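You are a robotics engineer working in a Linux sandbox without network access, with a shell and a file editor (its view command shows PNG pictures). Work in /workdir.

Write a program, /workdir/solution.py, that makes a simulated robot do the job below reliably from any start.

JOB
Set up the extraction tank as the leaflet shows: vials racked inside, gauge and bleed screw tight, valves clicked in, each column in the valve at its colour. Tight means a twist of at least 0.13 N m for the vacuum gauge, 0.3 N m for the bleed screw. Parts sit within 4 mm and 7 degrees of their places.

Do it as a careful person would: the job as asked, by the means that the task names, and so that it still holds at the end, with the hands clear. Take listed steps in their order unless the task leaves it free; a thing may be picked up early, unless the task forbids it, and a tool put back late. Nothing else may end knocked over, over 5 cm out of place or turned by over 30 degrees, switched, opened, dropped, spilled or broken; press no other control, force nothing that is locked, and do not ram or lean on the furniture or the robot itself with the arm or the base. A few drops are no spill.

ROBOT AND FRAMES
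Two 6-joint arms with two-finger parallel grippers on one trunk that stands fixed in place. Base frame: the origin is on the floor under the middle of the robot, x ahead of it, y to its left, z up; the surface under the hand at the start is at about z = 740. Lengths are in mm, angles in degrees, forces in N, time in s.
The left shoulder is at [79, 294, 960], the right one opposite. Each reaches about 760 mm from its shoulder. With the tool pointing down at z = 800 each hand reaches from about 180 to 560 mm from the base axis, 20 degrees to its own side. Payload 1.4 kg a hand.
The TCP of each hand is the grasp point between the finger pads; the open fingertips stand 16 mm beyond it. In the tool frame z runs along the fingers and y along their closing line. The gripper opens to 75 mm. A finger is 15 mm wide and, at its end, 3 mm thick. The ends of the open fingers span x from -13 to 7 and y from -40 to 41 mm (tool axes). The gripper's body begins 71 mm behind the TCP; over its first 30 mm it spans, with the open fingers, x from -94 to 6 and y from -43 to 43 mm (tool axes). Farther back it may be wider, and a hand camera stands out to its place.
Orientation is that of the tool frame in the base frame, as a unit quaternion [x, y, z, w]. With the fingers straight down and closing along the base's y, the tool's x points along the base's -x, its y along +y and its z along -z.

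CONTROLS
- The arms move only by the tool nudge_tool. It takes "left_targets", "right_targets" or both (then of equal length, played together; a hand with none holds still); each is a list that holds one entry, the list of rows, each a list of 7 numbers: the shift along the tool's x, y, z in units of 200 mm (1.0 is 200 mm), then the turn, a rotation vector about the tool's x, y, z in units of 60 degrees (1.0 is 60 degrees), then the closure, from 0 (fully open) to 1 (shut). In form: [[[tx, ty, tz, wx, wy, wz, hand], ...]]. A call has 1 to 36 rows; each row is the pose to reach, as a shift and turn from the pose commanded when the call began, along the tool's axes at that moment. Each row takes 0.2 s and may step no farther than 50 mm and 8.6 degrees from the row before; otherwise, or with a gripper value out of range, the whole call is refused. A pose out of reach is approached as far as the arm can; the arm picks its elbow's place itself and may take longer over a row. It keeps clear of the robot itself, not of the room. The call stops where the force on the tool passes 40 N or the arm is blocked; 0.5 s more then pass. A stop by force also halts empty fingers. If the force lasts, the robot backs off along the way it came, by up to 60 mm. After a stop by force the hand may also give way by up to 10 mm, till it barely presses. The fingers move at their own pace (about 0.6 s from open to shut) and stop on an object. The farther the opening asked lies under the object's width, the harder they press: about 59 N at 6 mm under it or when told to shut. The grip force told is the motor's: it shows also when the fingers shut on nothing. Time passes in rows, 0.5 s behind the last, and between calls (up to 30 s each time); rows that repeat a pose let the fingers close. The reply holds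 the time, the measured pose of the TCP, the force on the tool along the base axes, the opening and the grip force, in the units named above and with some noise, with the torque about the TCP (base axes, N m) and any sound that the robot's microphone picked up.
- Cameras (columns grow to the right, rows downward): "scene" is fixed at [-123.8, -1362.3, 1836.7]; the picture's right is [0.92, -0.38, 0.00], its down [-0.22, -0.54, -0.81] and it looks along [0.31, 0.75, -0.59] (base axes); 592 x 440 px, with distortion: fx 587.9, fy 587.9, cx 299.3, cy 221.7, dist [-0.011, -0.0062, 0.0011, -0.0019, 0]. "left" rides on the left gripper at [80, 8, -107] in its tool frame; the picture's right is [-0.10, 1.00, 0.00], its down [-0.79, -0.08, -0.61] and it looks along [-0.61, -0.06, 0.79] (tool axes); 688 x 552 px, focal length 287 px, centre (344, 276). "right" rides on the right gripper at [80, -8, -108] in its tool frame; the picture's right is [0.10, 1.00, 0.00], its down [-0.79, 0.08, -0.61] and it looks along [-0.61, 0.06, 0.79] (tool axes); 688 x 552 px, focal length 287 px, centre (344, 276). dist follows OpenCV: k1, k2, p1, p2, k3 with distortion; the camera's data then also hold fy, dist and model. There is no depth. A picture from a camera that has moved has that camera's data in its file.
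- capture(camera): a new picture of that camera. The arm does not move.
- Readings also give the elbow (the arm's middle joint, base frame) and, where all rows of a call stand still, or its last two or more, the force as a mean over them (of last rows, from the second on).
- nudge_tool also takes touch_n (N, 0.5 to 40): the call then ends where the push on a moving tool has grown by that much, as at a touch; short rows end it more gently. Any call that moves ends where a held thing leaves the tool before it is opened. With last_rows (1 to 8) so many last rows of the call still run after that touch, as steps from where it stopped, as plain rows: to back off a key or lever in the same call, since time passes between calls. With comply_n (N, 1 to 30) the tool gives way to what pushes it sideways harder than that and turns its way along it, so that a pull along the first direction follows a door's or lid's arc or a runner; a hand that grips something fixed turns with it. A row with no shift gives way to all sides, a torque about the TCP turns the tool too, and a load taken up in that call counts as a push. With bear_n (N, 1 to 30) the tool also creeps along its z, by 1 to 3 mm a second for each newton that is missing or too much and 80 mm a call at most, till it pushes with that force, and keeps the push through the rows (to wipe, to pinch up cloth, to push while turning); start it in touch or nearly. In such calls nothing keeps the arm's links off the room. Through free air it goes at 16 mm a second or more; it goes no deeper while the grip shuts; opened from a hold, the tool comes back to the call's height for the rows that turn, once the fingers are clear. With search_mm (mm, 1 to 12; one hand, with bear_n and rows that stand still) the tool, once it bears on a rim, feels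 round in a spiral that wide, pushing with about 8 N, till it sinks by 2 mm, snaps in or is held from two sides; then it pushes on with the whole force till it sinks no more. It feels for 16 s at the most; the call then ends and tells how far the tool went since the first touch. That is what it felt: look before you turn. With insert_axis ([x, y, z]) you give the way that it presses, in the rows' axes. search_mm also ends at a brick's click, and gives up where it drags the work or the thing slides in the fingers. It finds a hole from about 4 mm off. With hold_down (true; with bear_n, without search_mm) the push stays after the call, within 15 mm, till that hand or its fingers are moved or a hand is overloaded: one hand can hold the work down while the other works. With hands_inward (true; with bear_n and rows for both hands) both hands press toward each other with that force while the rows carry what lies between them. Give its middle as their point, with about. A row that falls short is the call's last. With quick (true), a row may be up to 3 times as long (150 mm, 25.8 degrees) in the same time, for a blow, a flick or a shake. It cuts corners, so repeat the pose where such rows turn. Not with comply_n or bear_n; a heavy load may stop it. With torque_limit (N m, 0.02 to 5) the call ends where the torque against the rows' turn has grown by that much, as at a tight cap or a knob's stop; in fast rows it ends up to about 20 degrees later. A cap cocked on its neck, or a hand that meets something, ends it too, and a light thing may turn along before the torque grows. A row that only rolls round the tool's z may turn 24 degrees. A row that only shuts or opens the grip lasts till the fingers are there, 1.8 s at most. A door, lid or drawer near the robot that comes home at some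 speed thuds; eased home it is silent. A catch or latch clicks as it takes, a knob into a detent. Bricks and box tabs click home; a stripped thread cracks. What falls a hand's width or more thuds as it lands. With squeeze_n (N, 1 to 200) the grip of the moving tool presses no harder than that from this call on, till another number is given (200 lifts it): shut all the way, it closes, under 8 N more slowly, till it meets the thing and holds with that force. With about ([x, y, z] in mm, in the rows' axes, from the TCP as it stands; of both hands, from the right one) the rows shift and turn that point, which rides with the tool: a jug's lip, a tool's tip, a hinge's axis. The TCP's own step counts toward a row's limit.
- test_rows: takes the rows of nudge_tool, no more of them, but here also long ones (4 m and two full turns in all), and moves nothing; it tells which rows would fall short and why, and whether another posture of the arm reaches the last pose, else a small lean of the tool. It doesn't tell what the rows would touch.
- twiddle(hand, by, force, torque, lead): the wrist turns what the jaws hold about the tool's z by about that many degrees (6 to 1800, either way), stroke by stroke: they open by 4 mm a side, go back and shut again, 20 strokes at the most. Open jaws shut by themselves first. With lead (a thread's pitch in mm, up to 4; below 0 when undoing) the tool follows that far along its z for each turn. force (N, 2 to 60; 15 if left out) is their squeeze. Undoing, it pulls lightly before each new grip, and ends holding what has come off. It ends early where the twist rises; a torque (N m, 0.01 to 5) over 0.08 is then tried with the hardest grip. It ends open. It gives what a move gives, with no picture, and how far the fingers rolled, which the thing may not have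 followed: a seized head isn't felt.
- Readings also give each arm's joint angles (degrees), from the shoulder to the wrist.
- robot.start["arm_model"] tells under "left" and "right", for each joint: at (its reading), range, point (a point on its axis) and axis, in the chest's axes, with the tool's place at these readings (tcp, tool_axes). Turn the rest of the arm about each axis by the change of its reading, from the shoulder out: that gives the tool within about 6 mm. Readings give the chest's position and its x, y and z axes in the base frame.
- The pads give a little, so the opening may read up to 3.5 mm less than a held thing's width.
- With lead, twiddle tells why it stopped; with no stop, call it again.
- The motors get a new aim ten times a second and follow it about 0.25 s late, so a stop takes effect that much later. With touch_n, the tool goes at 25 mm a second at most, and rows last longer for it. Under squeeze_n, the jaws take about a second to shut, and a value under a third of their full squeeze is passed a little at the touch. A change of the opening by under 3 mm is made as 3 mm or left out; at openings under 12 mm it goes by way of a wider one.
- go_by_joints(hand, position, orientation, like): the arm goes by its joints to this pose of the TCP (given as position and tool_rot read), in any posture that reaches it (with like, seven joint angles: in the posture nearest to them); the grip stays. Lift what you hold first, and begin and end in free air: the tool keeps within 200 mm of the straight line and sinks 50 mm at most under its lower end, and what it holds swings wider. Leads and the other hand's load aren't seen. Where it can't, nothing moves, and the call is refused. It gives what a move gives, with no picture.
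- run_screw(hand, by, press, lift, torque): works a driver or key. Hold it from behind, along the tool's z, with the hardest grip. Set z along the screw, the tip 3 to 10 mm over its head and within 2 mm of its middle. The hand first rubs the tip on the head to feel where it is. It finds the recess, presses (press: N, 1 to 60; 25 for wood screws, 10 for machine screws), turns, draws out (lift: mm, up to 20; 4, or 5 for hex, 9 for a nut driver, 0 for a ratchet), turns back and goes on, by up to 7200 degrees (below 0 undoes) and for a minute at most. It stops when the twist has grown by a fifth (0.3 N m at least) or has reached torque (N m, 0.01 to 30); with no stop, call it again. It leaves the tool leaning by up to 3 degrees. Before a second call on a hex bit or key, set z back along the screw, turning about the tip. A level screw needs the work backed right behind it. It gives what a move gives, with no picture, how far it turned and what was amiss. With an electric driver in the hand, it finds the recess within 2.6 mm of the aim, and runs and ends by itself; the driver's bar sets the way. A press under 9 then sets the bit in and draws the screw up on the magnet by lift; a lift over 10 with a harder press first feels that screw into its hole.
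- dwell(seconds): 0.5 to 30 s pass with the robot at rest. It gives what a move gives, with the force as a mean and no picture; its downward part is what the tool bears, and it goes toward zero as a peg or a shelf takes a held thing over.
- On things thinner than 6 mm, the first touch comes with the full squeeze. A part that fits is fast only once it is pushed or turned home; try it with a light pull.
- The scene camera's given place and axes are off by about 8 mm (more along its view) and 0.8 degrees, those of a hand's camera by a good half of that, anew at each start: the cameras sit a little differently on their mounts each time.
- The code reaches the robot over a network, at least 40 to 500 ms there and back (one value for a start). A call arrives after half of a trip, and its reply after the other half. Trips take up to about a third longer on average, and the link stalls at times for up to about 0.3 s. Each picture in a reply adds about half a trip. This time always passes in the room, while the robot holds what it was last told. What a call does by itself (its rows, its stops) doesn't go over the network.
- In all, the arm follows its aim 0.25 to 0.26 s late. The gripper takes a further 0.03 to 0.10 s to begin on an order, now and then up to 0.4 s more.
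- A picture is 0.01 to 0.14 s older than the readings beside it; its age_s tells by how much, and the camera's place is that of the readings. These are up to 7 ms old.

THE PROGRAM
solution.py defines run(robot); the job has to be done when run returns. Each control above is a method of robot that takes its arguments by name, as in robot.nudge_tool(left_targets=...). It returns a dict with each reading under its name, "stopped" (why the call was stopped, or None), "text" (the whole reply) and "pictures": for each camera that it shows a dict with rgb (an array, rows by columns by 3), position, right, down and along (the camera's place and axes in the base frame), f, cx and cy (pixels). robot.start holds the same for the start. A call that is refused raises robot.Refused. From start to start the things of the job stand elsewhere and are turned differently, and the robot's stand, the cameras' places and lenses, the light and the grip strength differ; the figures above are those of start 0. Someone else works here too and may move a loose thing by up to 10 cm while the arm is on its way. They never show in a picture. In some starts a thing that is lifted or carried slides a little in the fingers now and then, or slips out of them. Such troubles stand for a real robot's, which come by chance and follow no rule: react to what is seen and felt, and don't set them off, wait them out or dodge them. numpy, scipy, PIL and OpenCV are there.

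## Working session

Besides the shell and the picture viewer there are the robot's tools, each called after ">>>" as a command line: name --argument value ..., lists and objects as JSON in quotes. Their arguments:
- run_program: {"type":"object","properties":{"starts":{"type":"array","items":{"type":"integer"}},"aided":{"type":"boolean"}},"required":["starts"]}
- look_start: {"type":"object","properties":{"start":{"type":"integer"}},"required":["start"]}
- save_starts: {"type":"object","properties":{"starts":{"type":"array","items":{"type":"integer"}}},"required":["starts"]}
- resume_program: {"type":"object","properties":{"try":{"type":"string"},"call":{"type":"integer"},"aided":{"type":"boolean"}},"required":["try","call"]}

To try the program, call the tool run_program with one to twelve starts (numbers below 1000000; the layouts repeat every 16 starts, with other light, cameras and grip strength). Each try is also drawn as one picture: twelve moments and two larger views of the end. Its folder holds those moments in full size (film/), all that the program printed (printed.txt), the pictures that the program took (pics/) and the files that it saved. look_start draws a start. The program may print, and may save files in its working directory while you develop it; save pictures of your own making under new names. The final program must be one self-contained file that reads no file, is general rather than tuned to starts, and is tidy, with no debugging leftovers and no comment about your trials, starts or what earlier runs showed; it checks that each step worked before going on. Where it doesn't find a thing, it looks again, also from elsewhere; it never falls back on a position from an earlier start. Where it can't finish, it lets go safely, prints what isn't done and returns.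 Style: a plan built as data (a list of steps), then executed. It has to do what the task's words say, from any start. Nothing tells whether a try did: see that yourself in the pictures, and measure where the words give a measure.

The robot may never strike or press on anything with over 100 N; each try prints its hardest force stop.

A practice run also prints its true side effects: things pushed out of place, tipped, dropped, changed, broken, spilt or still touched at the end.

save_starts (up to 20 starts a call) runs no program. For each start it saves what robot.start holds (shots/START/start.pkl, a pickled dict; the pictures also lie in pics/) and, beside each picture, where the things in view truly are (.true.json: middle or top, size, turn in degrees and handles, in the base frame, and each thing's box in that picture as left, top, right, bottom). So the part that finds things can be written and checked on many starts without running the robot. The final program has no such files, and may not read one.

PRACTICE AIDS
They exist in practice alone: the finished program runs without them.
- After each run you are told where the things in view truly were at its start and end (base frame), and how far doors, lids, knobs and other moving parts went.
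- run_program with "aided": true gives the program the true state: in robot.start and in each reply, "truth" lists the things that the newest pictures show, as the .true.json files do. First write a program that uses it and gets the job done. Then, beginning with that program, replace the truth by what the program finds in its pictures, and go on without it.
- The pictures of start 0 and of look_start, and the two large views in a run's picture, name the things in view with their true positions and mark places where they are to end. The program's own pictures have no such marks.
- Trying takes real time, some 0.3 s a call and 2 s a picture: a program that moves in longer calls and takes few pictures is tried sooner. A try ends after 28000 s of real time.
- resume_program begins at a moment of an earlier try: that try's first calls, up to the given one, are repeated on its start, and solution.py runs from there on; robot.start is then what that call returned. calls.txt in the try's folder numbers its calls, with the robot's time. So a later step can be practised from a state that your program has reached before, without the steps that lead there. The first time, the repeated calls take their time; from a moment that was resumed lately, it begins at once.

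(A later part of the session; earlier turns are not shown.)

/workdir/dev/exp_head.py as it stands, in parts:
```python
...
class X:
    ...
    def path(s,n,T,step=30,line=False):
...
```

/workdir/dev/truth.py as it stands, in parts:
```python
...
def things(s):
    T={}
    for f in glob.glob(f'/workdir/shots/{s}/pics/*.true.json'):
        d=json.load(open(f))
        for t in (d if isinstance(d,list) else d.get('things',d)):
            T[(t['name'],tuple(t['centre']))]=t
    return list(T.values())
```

```bash
cd /workdir; cat src/b_shapes.py
```

```text
# ---------------------------------------------------------------- shapes

# Colours of upward faces, as multiples of the bench's colour.
TONES = {
    "bench": (1.0, 1.0, 1.0), "black": (0.36, 0.37, 0.39), "hole": (0.2, 0.2, 0.2), "white": (1.35, 1.35, 1.35),
    "grey": (1.18, 1.19, 1.22), "floor": (1.15, 1.2, 1.15), "teal": (0.45, 0.76, 0.85), "deep teal": (0.25, 0.45, 0.5),
    "brown": (0.66, 0.38, 0.3), "brass": (1.25, 0.92, 0.2), "red": (1.25, 0.42, 0.42), "yellow": (1.4, 1.15, 0.35),
    "green": (0.45, 0.92, 0.5), "blue": (0.42, 0.68, 1.3), "purple": (0.85, 0.48, 1.1), "glass": None,
}
COLOURS = ["red", "yellow", "green", "blue", "purple"]
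PITCH = 34.0                                      # between ports, and between the rack's holes
SLOTS = [PITCH * (k - 2) for k in range(5)]
STUD = 112.0
FACES = [(0, 1, 2), (4, 5, 6), (0, 1, 4), (2, 3, 6), (0, 2, 4), (1, 3, 5)]
SEAMS = [(a, a | bit) for a in range(8) for bit in (1, 2, 4) if not a & bit]


def brick(x, y, z, tone):
    """A box; a single number stands for a half width."""
    x, y = [(-v, v) if np.isscalar(v) else v for v in (x, y)]
    return np.array([[a, b, c] for a in x for b in y for c in z], float), tone


def rod(radius, z, tone, x=0.0):
    return np.array([x, 0.0, radius, *z]), tone


def walls(x, y, thickness, z, tone):
    return [brick(x, sorted((s * y, s * (y - thickness))), z, tone) for s in (-1, 1)] + \
           [brick(sorted((s * x, s * (x - thickness))), y - thickness, z, tone) for s in (-1, 1)]


def spaced(a, b, step):
    count = max(1, int(round(norm(b - a) / step)))
    return a + (b - a) * ((np.arange(count) + 0.5) / count)[:, None]


class Shape:
    """A rigid thing made of six-sided bricks and of rods along its z."""

    def __init__(self, *solids, shaded_to=-np.inf):
        self.shaded_to = shaded_to                # edges under this height are lost in the thing's own shadow
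        bricks = [(data, tone) for data, tone in solids if data.ndim == 2]
        rods = [(data, tone) for data, tone in solids if data.ndim == 1]
        self.corners = np.array([data for data, _ in bricks]).reshape(-1, 8, 3)
        self.rods = np.array([data for data, _ in rods]).reshape(-1, 5)
        self.opaque = np.array([TONES[tone] is not None for _, tone in bricks], bool)
        self.tones = np.array([TONES[tone] for _, tone in bricks + rods if TONES[tone]])
        a, b, c = (self.corners[:, list(k)] for k in zip(*FACES))
        normals = unit(np.cross(b - a, c - a))
        normals *= np.sign(((a - self.corners.mean(1, keepdims=True)) * normals).sum(2, keepdims=True))
        self.normals, self.offsets = normals, (normals * a).sum(2)
        ends = [self.rods[:, [0, 1, k]] + self.rods[:, [2]] * [x, y, 0]
                for k in (3, 4) for x, y in ((1, 0), (-1, 0), (0, 1), (0, -1))]
        self.extremes = np.vstack([self.corners.reshape(-1, 3)] + ends)
        self.centre = (self.extremes.min(0) + self.extremes.max(0)) / 2
        self.radius = np.linalg.norm(self.extremes - self.centre, axis=1).max()

    def cast(self, eye, rays):
        """For each unit ray from the eye: how far it goes, and the tone and the normal of what it hits."""
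        reach, normals = [], []
        if self.opaque.any():
            faces = self.normals[self.opaque]
            slope = (rays @ faces.reshape(-1, 3).T).reshape(len(rays), -1, 6)
            t = (self.offsets[self.opaque] - faces @ eye) / np.where(np.abs(slope) < 1e-9, 1e-9, slope)
            entering = np.where(slope < 0, t, -np.inf)
            near = entering.max(2)
            reach.append(np.where((near > 0) & (near < np.where(slope >= 0, t, np.inf).min(2)), near, np.inf))
            normals.append(faces[np.arange(len(faces)), entering.argmax(2)])
        if len(self.rods):
            start, flat = eye[:2] - self.rods[:, :2], rays[:, :2]
            a, b = (flat ** 2).sum(1, keepdims=True) + 1e-12, flat @ start.T
            square = b ** 2 - a * ((start ** 2).sum(1) - self.rods[:, 2] ** 2)
            root = np.sqrt(np.maximum(square, 0))
            caps = (self.rods[:, 3:] - eye[2]) / np.where(np.abs(rays[:, 2]) < 1e-9, 1e-9, rays[:, 2])[:, None, None]
            side = (-b - root) / a
            near, far = np.maximum(side, caps.min(2)), np.minimum((-b + root) / a, caps.max(2))
            reach.append(np.where((square > 0) & (near > 0) & (near < far), near, np.inf))
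            radial = np.dstack([(start + side[..., None] * flat[:, None]) / self.rods[:, 2:3], np.zeros_like(side)])
            normals.append(np.where((side < near)[..., None], -np.sign(rays[:, 2])[:, None, None] * UP, radial))
        reach = np.hstack(reach)
        rows, first = np.arange(len(rays)), reach.argmin(1)
        return reach[rows, first], self.tones[first], np.concatenate(normals, 1)[rows, first]

    def edges(self, eye, step):
        """Points and directions of the edges and outlines that may show from the eye."""
        points, directions = [], []
        for corners, normals, offsets in zip(*(a[self.opaque] for a in (self.corners, self.normals, self.offsets))):
            facing = np.abs(corners @ normals.T - offsets)[:, normals @ eye > offsets] < 1e-3
            flat = abs(corners[1, 2] - corners[0, 2]) < 0.2
            for a, b in SEAMS:
                if (facing[a] & facing[b]).any() and (a & b & 1 or not flat):
                    points.append(spaced(corners[a], corners[b], step))
                    directions.append(np.tile(unit(corners[b] - corners[a]), (len(points[-1]), 1)))
        for x, y, radius, low, high in self.rods:
            angles = np.linspace(0, 2 * np.pi, max(8, int(2 * np.pi * radius / step)), endpoint=False)
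            ring = np.c_[np.cos(angles), np.sin(angles), 0 * angles]
            for z in ([high] if high - low < 0.2 else [low, high]):
                points.append([x, y, z] + radius * ring)
                directions.append(np.cross(UP, ring))
            away = eye[:2] - [x, y]
            if high - low > 1 and norm(away) > radius:
                for sign in (-1, 1):
                    angle = np.arctan2(away[1], away[0]) + sign * np.arccos(radius / norm(away))
                    foot = np.array([x + radius * np.cos(angle), y + radius * np.sin(angle), low])
                    points.append(spaced(foot, foot + (high - low) * UP, step))
                    directions.append(np.tile(UP, (len(points[-1]), 1)))
        points, directions = np.vstack(points), np.vstack(directions)
        return points[points[:, 2] > self.shaded_to], directions[points[:, 2] > self.shaded_to]

    @cached_property
    def cloud(self):
        """Points on the surface, a few millimetres apart."""
        points = []
        for corners in self.corners:
            for a, b, c in FACES:
                u, v = corners[b] - corners[a], corners[c] - corners[a]
                s, t = np.meshgrid(*(np.linspace(0, 1, int(norm(w) / 6) + 2) for w in (u, v)))
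                points.append(corners[a] + s.reshape(-1, 1) * u + t.reshape(-1, 1) * v)
        for x, y, radius, low, high in self.rods:
            s, t = np.meshgrid(np.linspace(0, 2 * np.pi, int(1.6 * radius) + 4, endpoint=False),
                               np.linspace(low, high, int((high - low) / 5) + 2))
            points.append(np.c_[x + radius * np.cos(s.ravel()), y + radius * np.sin(s.ravel()), t.ravel()])
        points = np.vstack(points)
        return points[np.unique(np.round(points / 1.5), axis=0, return_index=True)[1]]

    def distance(self, points):
        """How far each point is from the shape at least; below zero inside."""
        found = [np.full(len(points), np.inf)]
        if len(self.corners):
            beyond = (points @ self.normals.reshape(-1, 3).T).reshape(len(points), -1, 6) - self.offsets
            found.append(beyond.max(2).min(1))
        for x, y, radius, low, high in self.rods:
            found.append(np.maximum(np.hypot(points[:, 0] - x, points[:, 1] - y) - radius,
                                    np.maximum(low - points[:, 2], points[:, 2] - high)))
        return np.min(found, 0)


def decal(z):
    return z, z + 0.1


SHAPES = {
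    "tank": Shape(brick(142, 50, (0, 8), "black"), brick(124, 33, (8, 11), "floor"),
                  *walls(130, 39, 6, (8, 93), "glass"), *walls(130, 39, 6.5, (93, 96), "black")),
    "rack": Shape(brick(121, 30, (0, 3), "teal"), brick(100, 13, (3, 8.8), "teal"), brick(100, 13, (37, 51), "teal"),
                  *[brick(sorted((94 * s, 100 * s)), 13, (8.8, 37), "teal") for s in (-1, 1)],
                  *[brick(sorted((94 * s, 100 * s)), 10, (51, 70), "teal") for s in (-1, 1)],
                  *[rod(9.5, decal(51), "deep teal", x) for x in SLOTS]),
    "lid": Shape(brick(122, 31, (0, 8.7), "black"), brick(130, 39, (8.7, 14), "grey"),
                 brick(127, 14.75, (14, 27), "grey"),
                 *[brick((x - 12, x + 12), y, decal(14), colour)
                   for x, colour in zip(SLOTS, COLOURS) for y in ((-35, -19), (19, 35))],
                 *[rod(3.8, decal(27), "hole", x) for x in SLOTS],
                 *[rod(5, (27, 37), "grey", x) for x in (-STUD, STUD)]),
    "vial": Shape(rod(8, (0, 66), "brown"), rod(6.8, decal(66), "hole")),
    "gauge": Shape(rod(9, (0, 13), "brass"), rod(20, (13, 33), "black"), rod(18, decal(33), "white")),
    "screw": Shape(rod(9, (0, 13), "brass"), rod(13, (13, 26), "brass")),
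    "valve": Shape(rod(3, (0, 10), "white"), rod(5.5, (10, 18), "black"), rod(7, (18, 32), "black"),
                   rod(3.4, decal(32), "hole")),
    **{colour: Shape(rod(3, (0, 10), "white"), rod(7.5, (10, 23), "white"), rod(7.5, (23, 54), colour),
                     rod(7.5, (54, 68), "white"), rod(9.5, (68, 70), "white")) for colour in COLOURS},
}

# Cuts through a finger along the tool's z: z, front x, back x, thickness.
FINGER = np.array([[16, 4, -3, 2], [11, 6.5, -6.3, 2.76], [3, 6.5, -13.9, 4.21], [-5, 6.5, -19.9, 5.62],
                   [-15, 6.5, -26.1, 7.57], [-30, 6.5, -34, 13.9], [-45, 6.5, -44.4, 20.4], [-71, 6.5, -94, 24]])


@lru_cache(maxsize=None)
def gripper(opening, side):
    """The hand in its tool frame; side is 1 for the left hand and -1 for the right."""
    fingers = [(np.array([[cut[1 + a], sign * (opening / 2 + b * cut[3]), cut[0]]
                          for a in (0, 1) for b in (0, 1) for cut in pair]), "black")
               for sign in (-1, 1) for pair in zip(FINGER, FINGER[1:])]
    return Shape(*fingers, brick((-94, 7), max(43, opening / 2 + 22), (-101, -71), "black"),
                 rod(33, (-215, -101), "black", -44))
```

```bash
cd /workdir; cat src/c_sight.py
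```

```text
# ---------------------------------------------------------------- what is believed

class Thing:
    """A part, or a camera: its frame within its parent, which is a hand, another thing or nothing."""

    def __init__(self, kind, slot):
        self.kind, self.slot = kind, slot
        self.shape = SHAPES.get(kind)
        self.local, self.parent = None, None
        self.sunk_to = 0.0                        # the height up to which a holder hides it

    def pose(self):
        return self.local if self.parent is None else self.parent.pose() @ self.local

    def twists(self):
        """How the frame moves (at the base's origin) with each uncertain number."""
        J, R = np.zeros((6, UNKNOWNS)), np.eye(3)
        if self.parent is not None:
            J, R = self.parent.twists(), self.parent.pose()[:3, :3]
        J[:, self.slot] = carried(-self.pose()[:3, 3]) @ np.kron(np.eye(2), R)
        return J

    def correct(self, step):
        self.local = twisted(self.local, step, self.local[:3, 3])


class Hand:
    """The true tool frame of an arm: its readings, with the joints' offsets, sag and play."""

    def __init__(self, drive, slot):
        self.drive, self.name, self.chain, self.slot = drive, drive.name, drive.chain, slot
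        self.side = 1 if self.name == "left" else -1
        self.errors = np.zeros(14)
        self.q, self.opening = drive.q, drive.opening
        self.parent = self.camera = self.held = None
        self.cache = (None, None)

    @property
    def shape(self):
        return gripper(round(self.opening), self.side)

    def effects(self, q):
        torques = self.chain.weight_torques(q)
        return np.c_[np.eye(6), np.eye(6), torques * [0, 1, 1, 0, 0, 0], torques * [0, 0, 0, 1, 1, 1]]

    def state(self):
        key = self.q.tobytes() + self.errors.tobytes()
        if key != self.cache[0]:
            effects = self.effects(self.q)
            true = self.q + effects @ self.errors
            self.cache = key, (true, effects, *self.chain.forward(true))
        return self.cache[1]

    def joints(self):
        return self.state()[0]

    def pose(self):
        return self.state()[2]

    def reading_for(self, true):
        return true - self.effects(true - self.errors[:6]) @ self.errors

    def twists(self):
        _, effects, _, points, axes = self.state()
        J = np.zeros((6, UNKNOWNS))
        J[:, self.slot] = np.vstack([np.cross(points, axes).T, axes.T]) @ effects
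        return J

    def correct(self, step):
        self.errors = self.errors + step


UNKNOWNS = 2 * 14 + 6 * 24
PLAY = np.radians([0.05, 0.05, 0.08, 0.12, 0.12, 0.12])


def carried(offset):
    """Takes a twist to a point that lies at an offset from its own."""
    M = np.eye(6)
    M[:3, 3:] = np.cross(offset, np.eye(3))
    return M


def twisted(T, twist, centre):
    R = turn(twist[3:])
    return frame(centre + twist[:3] + R @ (T[:3, 3] - centre), R @ T[:3, :3])


def spread(mm, degrees):
    """Covariance of a twist from its standard deviations along and about each axis."""
    return np.diag(np.r_[np.broadcast_to(mm, 3), np.radians(np.broadcast_to(degrees, 3))] ** 2)


class Belief:
    """A Kalman filter over the arms' errors, the cameras' mounts and the poses of all parts."""

    def __init__(self, body, pictures):
        self.cov = np.zeros((UNKNOWNS, UNKNOWNS))
        self.hands = {name: Hand(drive, slice(14 * k, 14 * k + 14)) for k, (name, drive) in enumerate(body.drives.items())}
        self.things = []
        for name, hand in self.hands.items():
            picture = pictures[name]
            axes = Rotation.from_matrix(np.c_[picture["right"], picture["down"], picture["along"]]).as_matrix()
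            hand.camera = self.add("camera")
            hand.camera.local, hand.camera.parent = inverse(hand.drive.told) @ frame(picture["position"], axes), hand
        self.forget_arms()

    def add(self, kind):
        first = 28 + 6 * len(self.things)
        self.things.append(Thing(kind, slice(first, first + 6)))
        return self.things[-1]

    def known(self):
        return [thing for thing in self.things if thing.shape and thing.local is not None]

    def reset(self, block, cov):
        self.cov[block.slot, :] = self.cov[:, block.slot] = 0
        self.cov[block.slot, block.slot] = cov

    def forget_arms(self):
        for hand in self.hands.values():
            self.reset(hand, np.diag(np.r_[np.radians([2.2] * 6), PLAY, np.radians([0.08, 0.7])] ** 2))
            self.reset(hand.camera, spread([6, 5, 7], 0.6))

    def put(self, thing, T, cov, parent=None, pivot=None):
        """Sets a pose anew; cov is about the pivot and along the parent's axes."""
        outer = np.eye(4) if parent is None else inverse(parent.pose())
        thing.local, thing.parent = outer @ T, parent
        M = np.eye(6) if pivot is None else carried(thing.local[:3, 3] - apply(outer, pivot))
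        self.reset(thing, M @ cov @ M.T)

    def loosen(self, thing, cov):
        self.cov[thing.slot, thing.slot] += cov

    def advance(self, readings):
        """Takes new joint readings and openings; the play fades with the way gone."""
        for name, (q, opening) in readings.items():
            hand = self.hands[name]
            kept = np.exp(-np.abs(q - hand.q).max() / 0.5)
            play = slice(hand.slot.start + 6, hand.slot.start + 12)
            self.cov[play, :] *= kept
            self.cov[:, play] *= kept
            self.cov[play, play] += np.diag(PLAY ** 2 * (1 - kept ** 2))
            hand.errors = hand.errors * np.r_[np.ones(6), np.full(6, kept), 1, 1]
            hand.q, hand.opening = q, opening

    def link(self, thing, seer):
        """How a thing's middle moves against another frame with each uncertain number."""
        return carried(apply(thing.pose(), thing.shape.centre)) @ (thing.twists() - seer.twists())

    def doubt(self, thing, seer):
        H = self.link(thing, seer)
        return H @ self.cov @ H.T

    def misfit(self, fit):
        """The twist from where a fit saw its thing to where it is believed to be."""
        now, seen = fit.thing.pose(), fit.camera.pose() @ fit.relative
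        centre = fit.thing.shape.centre
        return np.r_[apply(now, centre) - apply(seen, centre), turn_of(now[:3, :3] @ seen[:3, :3].T)]

    def surprise(self, fit):
        """Squared Mahalanobis distance between a fit and the belief."""
        weight, pull = fit.information()
        pull = pull - weight @ self.misfit(fit)
        return float(pull @ np.linalg.pinv(weight + weight @ self.doubt(fit.thing, fit.camera) @ weight, 1e-13) @ pull)

    def update(self, fit):
        total = np.zeros(UNKNOWNS)
        for _ in range(4):
            weight, pull = fit.information()
            H = self.link(fit.thing, fit.camera)
            gain = self.cov @ H.T @ np.linalg.inv(np.eye(6) + weight @ H @ self.cov @ H.T)
            step = gain @ (pull - weight @ (self.misfit(fit) - H @ total)) - total
            total += step
            for block in [*self.hands.values(), *self.things]:
                if block.parent is not None or block.shape is not None and step[block.slot].any():
                    block.correct(step[block.slot])
            if norm((H @ step) * [1, 1, 1, 200, 200, 200]) < 1:
                break
        self.cov -= gain @ weight @ H @ self.cov
        self.cov = (self.cov + self.cov.T) / 2


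# ---------------------------------------------------------------- pictures

class View:
    """One picture of a hand camera, in multiples of the bench's colour."""

    def __init__(self, hand, picture, readings, grey=None):
        self.hand, self.readings = hand, readings
        self.focal, self.middle = picture["f"], np.array([picture["cx"], picture["cy"]]) - 0.5
        rgb = cv2.GaussianBlur(np.asarray(picture["rgb"], np.float32), (0, 0), 0.7)
        self.grey = bench_colour(rgb) if grey is None else grey
        self.image = rgb / self.grey.astype(np.float32)
        self.size = np.array(rgb.shape[1::-1])

    def project(self, camera, points):
        local = (points - camera[:3, 3]) @ camera[:3, :3]
        pixels = self.middle + self.focal * local[..., :2] / np.maximum(local[..., 2:], 1.0)
        return pixels, local

    def rays(self, camera, pixels):
        return unit(np.c_[(pixels - self.middle) / self.focal, np.ones(len(pixels))]) @ camera[:3, :3].T

    def inside(self, pixels, border=4):
        return ((pixels >= border) & (pixels <= self.size - 1 - border)).all(-1)


def sample(image, pixels):
    return cv2.remap(image, pixels.astype(np.float32), None, cv2.INTER_LINEAR, borderMode=cv2.BORDER_REPLICATE)


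def bench_colour(rgb):
    """The commonest colour on the side of the picture that the gripper leaves free."""
    pixels = rgb[:len(rgb) * 2 // 5:3, ::3].reshape(-1, 3)
    grey = np.percentile(pixels, 60, axis=0)
    for width in (0.3, 0.15, 0.1):
        near = np.abs(pixels / grey - 1).max(1) < width
        grey = np.median(pixels[near], axis=0) if near.any() else grey
    return grey


def cast(scene, eye, rays):
    """Distance, colour and place in the scene (a list of shapes with frames) of what each ray hits."""
    reach, colour, owner = np.full(len(rays), np.inf), np.ones((len(rays), 3)), np.full(len(rays), -1)
    for k, (shape, T) in enumerate(scene):
        to = apply(T, shape.centre) - eye
        near = np.flatnonzero(to @ to - np.maximum(rays @ to, 0) ** 2 < shape.radius ** 2)
        if len(near):
            t, tone, normal = shape.cast(apply(inverse(T), eye), rays[near] @ T[:3, :3])
            first = t < reach[near]
            near = near[first]
            reach[near], owner[near] = t[first], k
            colour[near] = tone[first] * (0.7 + 0.3 * normal[first] @ T[2, :3])[:, None]
    return reach, colour, owner


class Fit:
    """Fits the edges of a thing to a picture, starting from a pose with a given doubt."""

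    def __init__(self, view, thing, T, doubt, others):
        self.view, self.thing, self.others = view, thing, others
        self.camera = view.hand.camera
        self.eye = self.camera.pose()
        self.T, self.moved = T, np.zeros(6)
        self.support = self.amount = 0.0
        self.doubt = doubt + spread(0.3, 0.1)
        if self.outline() and (not self.search() or self.outline()):
            self.refine()
        self.relative = inverse(self.eye) @ self.T

    def outline(self):
        """Chooses the edge points that show, each with the step of colour expected across it."""
        view, shape, eye = self.view, self.thing.shape, self.eye[:3, 3]
        scale = norm(apply(self.T, shape.centre) - eye) / view.focal
        points, directions = shape.edges(apply(inverse(self.T), eye), scale * (2.2 if shape.radius < 60 else 5))
        points, directions = apply(self.T, points), directions @ self.T[:3, :3].T
        pixels, local = view.project(self.eye, points)
        along = view.project(self.eye, points + directions)[0] - pixels
        keep = view.inside(pixels) & (local[:, 2] > 30) & (np.linalg.norm(along, axis=1) * scale > 0.25)
        points, pixels, across = points[keep], pixels[keep], unit(along[keep])[:, ::-1] * [1, -1]
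        if len(points) < 8:
            return False
        offsets = np.array([0, -1.4, 1.4])[:, None, None]
        scene = [(shape, self.T)] + self.others
        reach, colour, owner = (a.reshape(3, len(points), -1) for a in
                                cast(scene, eye, view.rays(self.eye, (pixels + offsets * across).reshape(-1, 2))))
        depth = np.linalg.norm(points - eye, axis=1)
        wide = cast(self.others, eye, view.rays(self.eye, (pixels + 2.5 * offsets[1:] * across).reshape(-1, 2)))[0]
        contrast = colour[2] - colour[1]
        size = np.linalg.norm(contrast, axis=1)
        keep = (reach[0, :, 0] > depth - 0.8) & (wide.reshape(2, -1).min(0) > depth - 6) & (size > 0.15)
        keep &= (owner[1:, :, 0] == 0).any(0) & (points[:, 2] > self.thing.sunk_to)
        self.points, self.across = apply(inverse(self.T), points[keep]), across[keep]
        self.contrast, self.size = unit(contrast[keep]), size[keep]
        return keep.sum() >= 8

    def profiles(self, offsets):
        """How sharply the colour steps as expected, at offsets across each edge; and the edges' leverage."""
        points = apply(self.T, self.points)
        pixels, local = self.view.project(self.eye, points)
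        lever = np.c_[self.across, -(self.across * local[:, :2]).sum(1) / local[:, 2]] * self.view.focal / local[:, 2:]
        lever = lever @ self.eye[:3, :3].T
        lever = np.c_[lever, np.cross(points - apply(self.T, self.thing.shape.centre), lever)]
        if offsets is None:
            return lever
        places = pixels[:, None] + offsets[:, None] * self.across[:, None]
        half = 0.8 * self.across[:, None]
        steps = sample(self.view.image, places + half) - sample(self.view.image, places - half)
        along = np.einsum("ntc,nc->nt", steps, self.contrast)
        stray = np.sqrt(np.maximum((steps ** 2).sum(2) - along ** 2, 0))
        return np.maximum(along - 0.6 * stray, 0) * self.view.inside(places, 1), lever

    def shift(self, twist):
        self.T = twisted(self.T, twist, apply(self.T, self.thing.shape.centre))
        self.moved += twist

    def search(self):
        """Tries many poses within the doubt; says whether the best lies well off the first."""
        root = np.linalg.cholesky(self.doubt + 1e-12 * np.eye(6))
        width = np.percentile(np.linalg.norm(self.profiles(None) @ root, axis=1), 90)
        if width < 0.7:
            return False
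        span = min(3 * width + 2, 60)
        step = 0.5 if span < 12 else 1.0
        offsets = np.arange(-span, span, step)
        strength, lever = self.profiles(offsets)
        strength = (strength / (strength + 0.12 * self.size[:, None])).astype(np.float32)
        strength *= np.minimum(self.size, 0.7)[:, None] * 60 / np.minimum(self.size, 0.7).sum()
        some = slice(None, None, len(lever) // 300 + 1)
        strength, lever = strength[some] * some.step, lever[some] @ root
        random = np.random.default_rng(0)
        best, scatter = np.zeros((1, 6)), 1.2
        while True:
            blur = max(0.25 * scatter * width, 0.5)
            smooth = cv2.GaussianBlur(strength, (2 * int(3 * blur / step) + 1, 1), blur / step) * max(1.0, blur / 1.2)
            tries = np.vstack([best, best[random.integers(len(best), size=700)] + scatter * random.normal(size=(700, 6))])
            at = np.clip((tries @ lever.T + span) / step + 0.5, 0, len(offsets) - 1).astype(int)
            score = smooth[np.arange(len(lever)), at].sum(1) - 0.25 * (tries ** 2).sum(1)
            best = tries[np.argsort(-score)[:12]]
            if scatter * width < 0.8:
                break
            scatter *= 0.6
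        self.shift(root @ best[0])
        return np.abs(lever @ best[0]).max() > 2

    def refine(self):
        offsets = np.arange(-3, 3.01, 0.5)
        prior = np.linalg.inv(self.doubt)
        for window in (1.6, 1.2, 1.0, 0.8):
            strength, lever = self.profiles(offsets)
            rows = np.arange(len(strength))
            peak = np.clip((strength * np.exp(-0.5 * (offsets / (1.5 * window)) ** 2)).argmax(1), 2, len(offsets) - 3)
            for _ in range(2):
                peak = np.clip(peak + np.sign(strength[rows, peak + 1] - strength[rows, peak - 1]).astype(int)
                               * (np.maximum(strength[rows, peak + 1], strength[rows, peak - 1]) > strength[rows, peak]),
                               1, len(offsets) - 2)
            before, top, after = (strength[rows, peak + k] for k in (-1, 0, 1))
            error = offsets[peak] + 0.25 * (after - before) / np.maximum(2 * top - before - after, 1e-6)
            sure = np.clip((top - 0.02) / (0.12 * self.size), 0, 1) * (top >= np.maximum(before, after))
            error = np.clip(error, -3, 3)
            weights = sure * np.minimum(self.size, 0.7) / 0.7 / (1 + (error / window) ** 2) ** 2 / 0.6 ** 2
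            # Blur lets bright parts swell into dark ones; that shared shift is left out of the fit.
            swell = np.sign(self.contrast.sum(1)) * weights / np.sqrt(weights.sum() + 1 / 0.25 ** 2)
            self.weight = lever.T @ (weights[:, None] * lever) - np.outer(swell @ lever, swell @ lever)
            self.pull = lever.T @ (weights * error) - (swell @ lever) * (swell @ error)
            step = np.linalg.solve(self.weight + prior, self.pull - prior @ self.moved)
            self.shift(step)
            self.pull -= self.weight @ step
        self.errors, self.sure = error - lever @ step, sure
        worth = np.minimum(self.size, 0.7) ** 2
        self.amount = worth.sum() / 0.7 ** 2
        self.support = float((worth * sure * (np.abs(self.errors) < 1.2)).sum() / worth.sum())

    def information(self):
        """The fit as a quadratic in the thing's twist, no sharper than the shapes are true."""
        R = np.kron(np.eye(2), self.camera.pose()[:3, :3] @ self.eye[:3, :3].T)
        soften = np.linalg.inv(np.eye(6) + self.weight @ spread(0.2, 10 / self.thing.shape.radius))
        return R @ soften @ self.weight @ R.T, R @ soften @ self.pull


class FingerFit(Fit):
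    """Fits the outline of a hand's own open fingers, which tells how its camera is mounted."""

    def outline(self):
        hand, points, across = self.thing, [], []
        for sign in (-1, 1):
            outer = np.c_[FINGER[:, 1], sign * (hand.opening / 2 + FINGER[:, 3]), FINGER[:, 0]]
            inner = np.c_[FINGER[:, 2], np.full(len(FINGER), sign * hand.opening / 2), FINGER[:, 0]]
            for line, outward in ((outer[1:-1], sign), (inner[1:-1], -sign)):
                for a, b in zip(line, line[1:]):
                    points.append(spaced(a, b, 1.5))
                    ends = self.view.project(self.eye, apply(self.T, [a, b, a + [0, outward, 0]]))[0]
                    normal = unit(ends[1] - ends[0])[::-1] * [1, -1]
                    across.append(np.tile(normal * np.sign(normal @ (ends[2] - ends[0])), (len(points[-1]), 1)))
        self.points, self.across = np.vstack(points), np.vstack(across)
        self.contrast, self.size = np.tile(unit([1, 1, 1]), (len(self.points), 1)), np.full(len(self.points), 0.9)
        return True
```

```bash
cd /workdir; cat dev/lib.py dev/cal.py dev/exp_head.py dev/exp6.py dev/truth.py dev/sheet.py dev/zoom.py; ls start0/pics runs/006_start0 runs/006_start4 runs/006_start0/pics
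```

```text
"""loads src/*.py into one namespace; offline stubs"""
import glob,pickle,sys,types,numpy as np,cv2,os
np.set_printoptions(precision=2,suppress=True,linewidth=190)
sys.path.insert(0,'/workdir/dev')
for _f in sorted(glob.glob('/workdir/src/*.py')): exec(compile(open(_f).read(),_f,'exec'))
from sheet import sheet
class FakeRobot:
    def __init__(s,start): s.start=start
def offline(start):
    body=Body(FakeRobot(start)); return body,Belief(body,start['pictures'])
def draw(view,fits,s=2,gain=150,crop=None):
    im=cv2.resize(np.clip(view.image*gain,0,255).astype(np.uint8)[...,::-1],None,fx=s,fy=s,interpolation=cv2.INTER_CUBIC)
    im=np.ascontiguousarray(im)
    for f in fits:
        if not hasattr(f,'errors'): continue
        px=view.project(np.eye(4),apply(f.relative,f.points))[0]
        for p,e,u in zip(px,f.errors,f.sure):
            c=(0,255,0) if abs(e)<.6 and u>.5 else (0,255,255) if abs(e)<1.2 and u>.5 else (0,0,255)
            cv2.circle(im,tuple(np.round(((p+.5)*s-.5)*16).astype(int)),int(8*s**.5),c,-1,cv2.LINE_AA,4)
    if crop is not None:
        x,y,r=crop; x=int(np.clip(x,r,688-r)); y=int(np.clip(y,r,552-r)); im=im[(y-r)*s:(y+r)*s,(x-r)*s:(x+r)*s]
    return np.ascontiguousarray(im[::-1,::-1])
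KIND={'vacuum tank':'tank','vial rack':'rack','tank lid':'lid','collection vial':'vial','vacuum gauge':'gauge','bleed screw':'screw'}
def true_things(s):
    from truth import things
    out=[]; cols=None
    for t in things(s%16):
        if t['name'] in KIND: out.append((KIND[t['name']],frame([*t['centre'][:2],t['foot_top_z'][0]],spin(t['yaw']))))
    return out
def readings_of(p): return {n:(q,p['opening'] if n==p['hand'] else 75.) for n,q in p['qs'].items()}
def scene_of(B,thing): return [(t.shape,t.pose()) for t in B.known()+list(B.hands.values()) if t is not thing]
from lib import *
import time
def survey(s,verbose=False,fingers=True):
    D=pickle.load(open(f'runs/006_start{s}/pics.pkl','rb')); body,B=offline(D['start'])
    TT=sorted(true_things(s),key=lambda t:['lid','rack','tank','vial','gauge','screw'].index(t[0]))
    for k,T in TT: B.put(B.add(k),T,spread([6,6,.3],[.1,.1,2]))
    V=[View(B.hands[p['hand']],p['pic'],readings_of(p)) for p in D['pics']]
    for rep in range(2):
        out=[]
        if rep:
            B.forget_arms()
            for t in B.known(): B.reset(t,spread([6,6,.3],[.1,.1,2]))
        for v in V:
            B.advance(v.readings); h=v.hand; fits=[]
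            if fingers:
              f=FingerFit(v,h,h.pose(),B.doubt(h,h.camera),[])
              if f.support>.5: B.update(f)
              fits.append(f)
            for t in B.known():
                if t.shape.radius<60 and not rep: continue
                f=Fit(v,t,t.pose(),B.doubt(t,h.camera) if not rep else spread(2,.5),scene_of(B,t))
                if f.amount<(25 if t.shape.radius>60 else 8): continue
                f.sur=B.surprise(f)
                if f.support>.5 and f.sur<40: B.update(f)
                fits.append(f)
            out.append((v,fits))
            if verbose and rep: print(h.name[0],' '.join('%s:%d/%.2f/%.0f'%(getattr(f.thing,'kind','F')[:2],f.amount,f.support,getattr(f,'sur',0)) for f in fits))
    return B,TT,out
if __name__=='__main__':
  for s in map(int,sys.argv[1:]):
    t0=time.time(); B,TT,out=survey(s,s==int(sys.argv[1]))
    print(s,'%.1fs'%(time.time()-t0),' '.join('%s%s'%(k[:2],(t.pose()[:3,3]-T[:3,3]).round(1)) for t,(k,T) in zip(B.known(),TT) if k!='vial'))
    for h in B.hands.values(): print('  ',np.degrees(h.errors[[0,1,2,3,4,5,12,13]]))
    if s==int(sys.argv[1]): sheet([draw(v,f) for v,f in (out[0],out[9])],1,'v/a.png')

import pickle, time
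np.set_printoptions(precision=2,suppress=True,linewidth=170)
LOG=open('log.txt','w'); PICS=[]
def say(*a): print(*a,file=LOG,flush=True)
def which(robot):
    S={0:-123.8,1:343.5,2:180.3,3:-171.7,4:141.2,5:171.1,6:-85.6,7:166.2,8:221.7,9:230.7,10:51.,11:19.2,12:-40.2,13:57.6,14:71.9,15:260.1}
    return min(S,key=lambda k:abs(S[k]-robot.start['pictures']['scene']['position'][0]))
class X:
    def __init__(s,robot): s.b=Body(robot); s.robot=robot; s.last=robot.start; t=s.b.take
    def path(s,n,T,step=30,line=False):
        d=s.b.drives[n]; A=d.chain.forward(d.q)[0]; mm,dg=gap(A,T); k=int(max(mm/step,dg/7))+1
        if line:
            out=[];q=d.q
            for i in range(k):
                q=d.chain.solve(blend(A,T,(i+1)/k),q); out.append(q)
            return out
        q=d.chain.solve(T,d.chain.guess(T))
        if q is None: raise Trouble('unreachable %s %s'%(n,T[:3,3]))
        return [d.q+(q-d.q)*(i+1)/k for i in range(k)]
    def go(s,tag='',step=30,line=True,free=True,wrench=None,**T):
        P={n:s.path(n,t,step,line) for n,t in T.items()}
        W={n:[np.array(wrench,float)]*len(P[n]) for n in T} if wrench is not None else None
        ok=s.b.follow(P,W,free)
        for n,t in T.items():
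            d=s.b.drives[n]; say(tag,n[0],t[:3,3].round(),'err',d.told[:3,3]-t[:3,3],np.degrees(d.q-P[n][-1]),'F',d.force,'' if ok else s.b.heard)
    def grip(s,rows=3,opts={},**w):
        for n,v in w.items(): s.b.drives[n].closure=1-v/75
        s.b.send({n:[s.b.drives[n].aim]*rows for n in w},**opts)
        say('grip',{n:(s.b.drives[n].opening,s.b.drives[n].grip_force) for n in w})
    def snap(s,n,tag=''):
        r=s.robot.capture(camera=n); d=s.b.drives[n]
        PICS.append(dict(tag=tag,hand=n,pic=r['pictures'][n],q=d.q.copy(),opening=d.opening,truth=r.get('truth'),qs={k:v.q.copy() for k,v in s.b.drives.items()},way=d.way.copy()))
    def save(s): pickle.dump(dict(start=s.robot.start,pics=PICS),open('pics.pkl','wb'))
def viewpose(target,yaw,pitch,z):
    R=tool([0,0,0],yaw,pitch)[:3,:3]
    ray=R@np.array([-np.sin(np.radians(20)),0,np.cos(np.radians(20))]); off=R@np.array([80,0,-108.])
    t=np.r_[target,750.]; d=(z+off[2]-t[2])/-ray[2]
    return frame(t-d*ray-off,R)
def run(robot):
    x=X(robot); k=which(robot); D=x.b.drives
    try:
        lid=[t for t in robot.start['truth'] if t['name']=='tank lid'][0]['centre'][:2]
        x.go(left=tool([390,110,970],-25,15),right=tool([390,-210,970],15,15),line=False); x.snap('left'); x.snap('right')
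        for l,r in ((((-80,260),0,10,910),((-40,-270),0,10,910)),(((100,260),-15,20,900),((110,-250),15,20,900)),(((20,170),-60,20,910),((20,-150),60,20,910)),(((-60,290),35,15,920),((20,-60),-15,30,930))):
            T={}
            for n,(t,yaw,pitch,z) in (('left',l),('right',r)):
                P=viewpose(np.add(lid,t),yaw,pitch,z); c=D[n].chain
                for i in range(30):
                    if c.solve(P,c.guess(P),0.08) is not None: break
                    v=np.r_[P[:2,3]-c.points[0][:2],0]; P=shifted(P,unit(v)*(-10 if norm(v)>350 else 10))
                if P[0,3]<270: P[0,3]=270
                T[n]=P
            x.go(line=False,**T); x.snap('left'); x.snap('right')
        x.save()
        if k in (0,1):
            x.go(left=tool([400,200,900],-10,20 if k else 0),right=tool([400,-250,900],10,0 if k else 45),line=False)
            out=[]; base={n:D[n].q.copy() for n in D}
            seq=list(np.arange(0,2.1,.2))+list(np.arange(2,-2.1,-.2))+list(np.arange(-2,2.1,.2))+[2,2,2,-2,-2,-2,2,-1.5,1.2,1.4,1.6,-1,-1.2,-1.4,1,1.1,1.2,1.3,5,5.2,5.4,-5,-5.2,-5.4,0,0,0]
            for s in seq:
                x.b.send({n:[base[n]+np.radians(s)*np.array([.5,1,-1,1,.5,1])] for n in D})
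                out.append({n:(D[n].aim.copy(),D[n].q.copy(),D[n].force,D[n].torque) for n in D})
            pickle.dump(out,open('stair.pkl','wb'))
    finally: x.save()
import json,glob,numpy as np
def things(s):
    T={}
    for f in glob.glob(f'/workdir/shots/{s}/pics/*.true.json'):
        d=json.load(open(f))
        for t in (d if isinstance(d,list) else d.get('things',d)):
            T[(t['name'],tuple(t['centre']))]=t
    return list(T.values())
import cv2,numpy as np,sys
def sheet(ims,cols,out,scale=1.0,labels=None):
    ims=[cv2.resize(np.ascontiguousarray(i),None,fx=scale,fy=scale,interpolation=cv2.INTER_CUBIC if scale>1 else cv2.INTER_AREA) for i in ims]
    h=max(i.shape[0] for i in ims); w=max(i.shape[1] for i in ims)
    rows=(len(ims)+cols-1)//cols
    S=np.zeros((rows*h,cols*w,3),np.uint8)
    for k,i in enumerate(ims):
        y,x=k//cols*h,k%cols*w
        S[y:y+i.shape[0],x:x+i.shape[1]]=i
        if labels: cv2.putText(S,str(labels[k]),(x+4,y+16),0,.55,(0,255,255),2)
    cv2.imwrite(out,S)
if __name__=='__main__':
    out,cols,scale=sys.argv[1],int(sys.argv[2]),float(sys.argv[3])
    fs=sys.argv[4:]
    sheet([cv2.imread(f)[::-1,::-1] if ('left' in f or 'right' in f) else cv2.imread(f) for f in fs],cols,out,scale,[f.split('/')[-1][:-4] for f in fs])
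import cv2,numpy as np
def zoom(rgb,x0,y0,x1,y1,s=4,grid=20,gain=1.0):
    """crop in flipped-picture coordinates"""
    im=cv2.resize(np.ascontiguousarray(rgb[::-1,::-1,::-1][y0:y1,x0:x1]),None,fx=s,fy=s,interpolation=cv2.INTER_CUBIC)
    im=np.clip(im*gain,0,255).astype(np.uint8)
    if grid:
        for x in range((x0//grid+1)*grid,x1,grid):
            X=int((x-x0+.5)*s); cv2.line(im,(X,0),(X,6),(0,255,255)); cv2.putText(im,str(x),(X-12,18),0,.35,(0,255,255))
        for y in range((y0//grid+1)*grid,y1,grid):
            Y=int((y-y0+.5)*s); cv2.line(im,(0,Y),(6,Y),(0,255,255)); cv2.putText(im,str(y),(8,Y+4),0,.35,(0,255,255))
    return im
runs/006_start0:
calls.txt
film
film.png
log.txt
pics
pics.pkl
printed.txt
solution.py
stair.pkl

runs/006_start0/pics:
000_left.json
000_left.png
000_right.json
000_right.png
000_scene.json
000_scene.png
002_left.json
002_left.png
003_right.json
003_right.png
005_left.json
005_left.png
006_right.json
006_right.png
009_left.json
009_left.png
010_right.json
010_right.png
012_left.json
012_left.png
013_right.json
013_right.png
016_left.json
016_left.png
017_right.json
017_right.png

runs/006_start4:
film
film.png
log.txt
pics
pics.pkl
printed.txt
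solution.py

start0/pics:
000_left.json
000_left.png
000_right.json
000_right.png
000_scene.json
000_scene.png
```

View /workdir/start0/pics/000_scene.png

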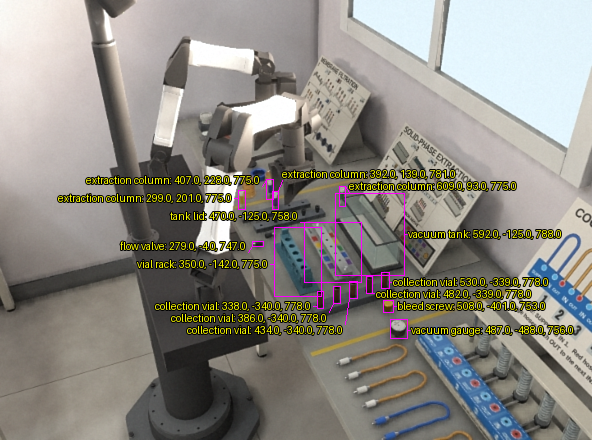

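```bash
cd /workdir; python3 dev/sheet.py v/a.png 3 0.8 runs/006_start0/pics/00[2-9]_*.png runs/006_start0/pics/01*_*.png; python3 - <<'E'
import sys; sys.path.insert(0,'dev')
from truth import things
for s in range(16):
    T=things(s); o=[]
    for n in ['vacuum tank','tank lid','vial rack','vacuum gauge','bleed screw']:
        t=[t for t in T if t['name']==n]
        o.append('%s(%d,%d,%d)'%(n.split()[1][:2],*t[0]['centre'][:2],t[0]['yaw']) if t else '-')
    v=sorted((int(t['centre'][0]),int(t['centre'][1])) for t in T if t['name']=='collection vial')
    c=[(int(t['centre'][0]),int(t['centre'][1]),int(t['foot_top_z'][0]),int(t['foot_top_z'][1])) for t in T if t['name']=='extraction column']
    print(s,' '.join(o),'vi',v[0],v[-1],'co',' '.join('%d,%d,%d'%(a,b,d-740) for a,b,c_,d in c))
E
```

```text
0 ta(592,-125,-94) li(470,-125,-93) ra(350,-142,-93) ga(487,-488,-168) sc(508,-401,106) vi (338, -340) (530, -339) co 411,189,71 299,201,71 609,93,71 407,228,71 392,139,76
1 ta(617,-206,-91) li(473,-241,-91) ra(351,-259,-91) ga(397,-492,-100) sc(475,-519,163) vi (456, -426) (648, -421) co 521,105,71 331,112,71 690,-13,71 417,42,76 562,112,71
2 ta(488,-18,-88) li(344,-30,-87) ra(250,-12,-89) ga(397,-374,82) sc(372,-267,-30) vi (231, -211) (423, -207) co 511,214,71 234,300,71 401,298,71 273,325,71 353,310,71
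3 ta(468,-20,-96) li(329,-40,-95) ra(195,7,85) ga(330,-280,176) sc(499,-201,-47) vi (219, -212) (411, -212) co 367,216,71 203,214,71 513,242,71 263,258,76 308,322,71
4 ta(501,-217,-92) li(392,-220,-90) ra(269,-230,-79) ga(422,-575,-5) sc(520,-520,134) vi (269, -412) (461, -412) co 444,127,71 242,107,71 537,115,71 373,126,71 365,42,76
5 ta(655,-172,-91) li(487,-180,-94) ra(358,-193,-87) ga(467,-568,-80) sc(608,-506,-117) vi (344, -358) (533, -395) co 493,150,71 379,85,76 553,133,71 423,164,71 475,82,76
6 ta(587,-130,-96) li(433,-144,-95) ra(329,-152,-86) ga(470,-481,-48) sc(482,-401,59) vi (319, -312) (511, -312) co 563,183,71 319,142,76 588,234,71 352,192,23 415,142,76
7 ta(622,-61,-91) li(489,-85,-100) ra(375,-116,-88) ga(466,-421,-117) sc(610,-325,-122) vi (450, -263) (641, -268) co 513,192,76 337,252,71 616,288,71 411,275,71 573,256,71
8 ta(543,-76,-84) li(390,-93,-89) ra(256,-77,-95) ga(410,-377,-54) sc(390,-317,6) vi (269, -262) (461, -262) co 456,273,71 281,250,71 461,192,76 384,251,71 365,192,76
9 ta(601,-31,87) li(443,-41,-85) ra(315,-55,-96) ga(433,-341,176) sc(552,-345,66) vi (325, -222) (517, -226) co 596,247,71 284,337,71 558,303,71 357,298,71 415,242,76
10 ta(608,-79,-91) li(482,-98,-93) ra(313,-115,-89) ga(321,-337,-78) sc(507,-446,167) vi (449, -367) (638, -332) co 519,229,76 371,273,21 634,204,71 320,75,71 467,285,23
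11 ta(627,-111,-88) li(479,-124,-95) ra(351,-109,-88) ga(449,-432,-62) sc(556,-398,-118) vi (392, -307) (584, -297) co 639,190,71 348,190,71 689,149,71 394,180,71 480,198,71
12 ta(578,-113,-101) li(434,-149,-86) ra(309,-111,-91) ga(372,-463,173) sc(472,-399,-170) vi (324, -333) (516, -333) co 488,127,76 400,210,71 614,67,71 392,132,76 495,222,71
13 ta(482,-157,-94) li(322,-158,-90) ra(221,-184,-84) ga(282,-487,175) sc(493,-453,-94) vi (256, -363) (448, -359) co 363,92,76 196,138,71 477,99,71 297,157,71 426,178,71
14 ta(650,-166,-95) li(492,-170,-90) ra(397,-181,-95) ga(417,-476,10) sc(502,-452,-169) vi (343, -364) (535, -369) co 525,116,71 368,171,71 597,144,71 473,163,71 465,92,76
15 ta(617,-74,-92) li(494,-91,96) ra(357,-67,-90) ga(354,-352,-74) sc(461,-398,-82) vi (362, -283) (553, -262) co 622,235,71 356,255,71 530,145,49 541,248,71 465,192,76
```

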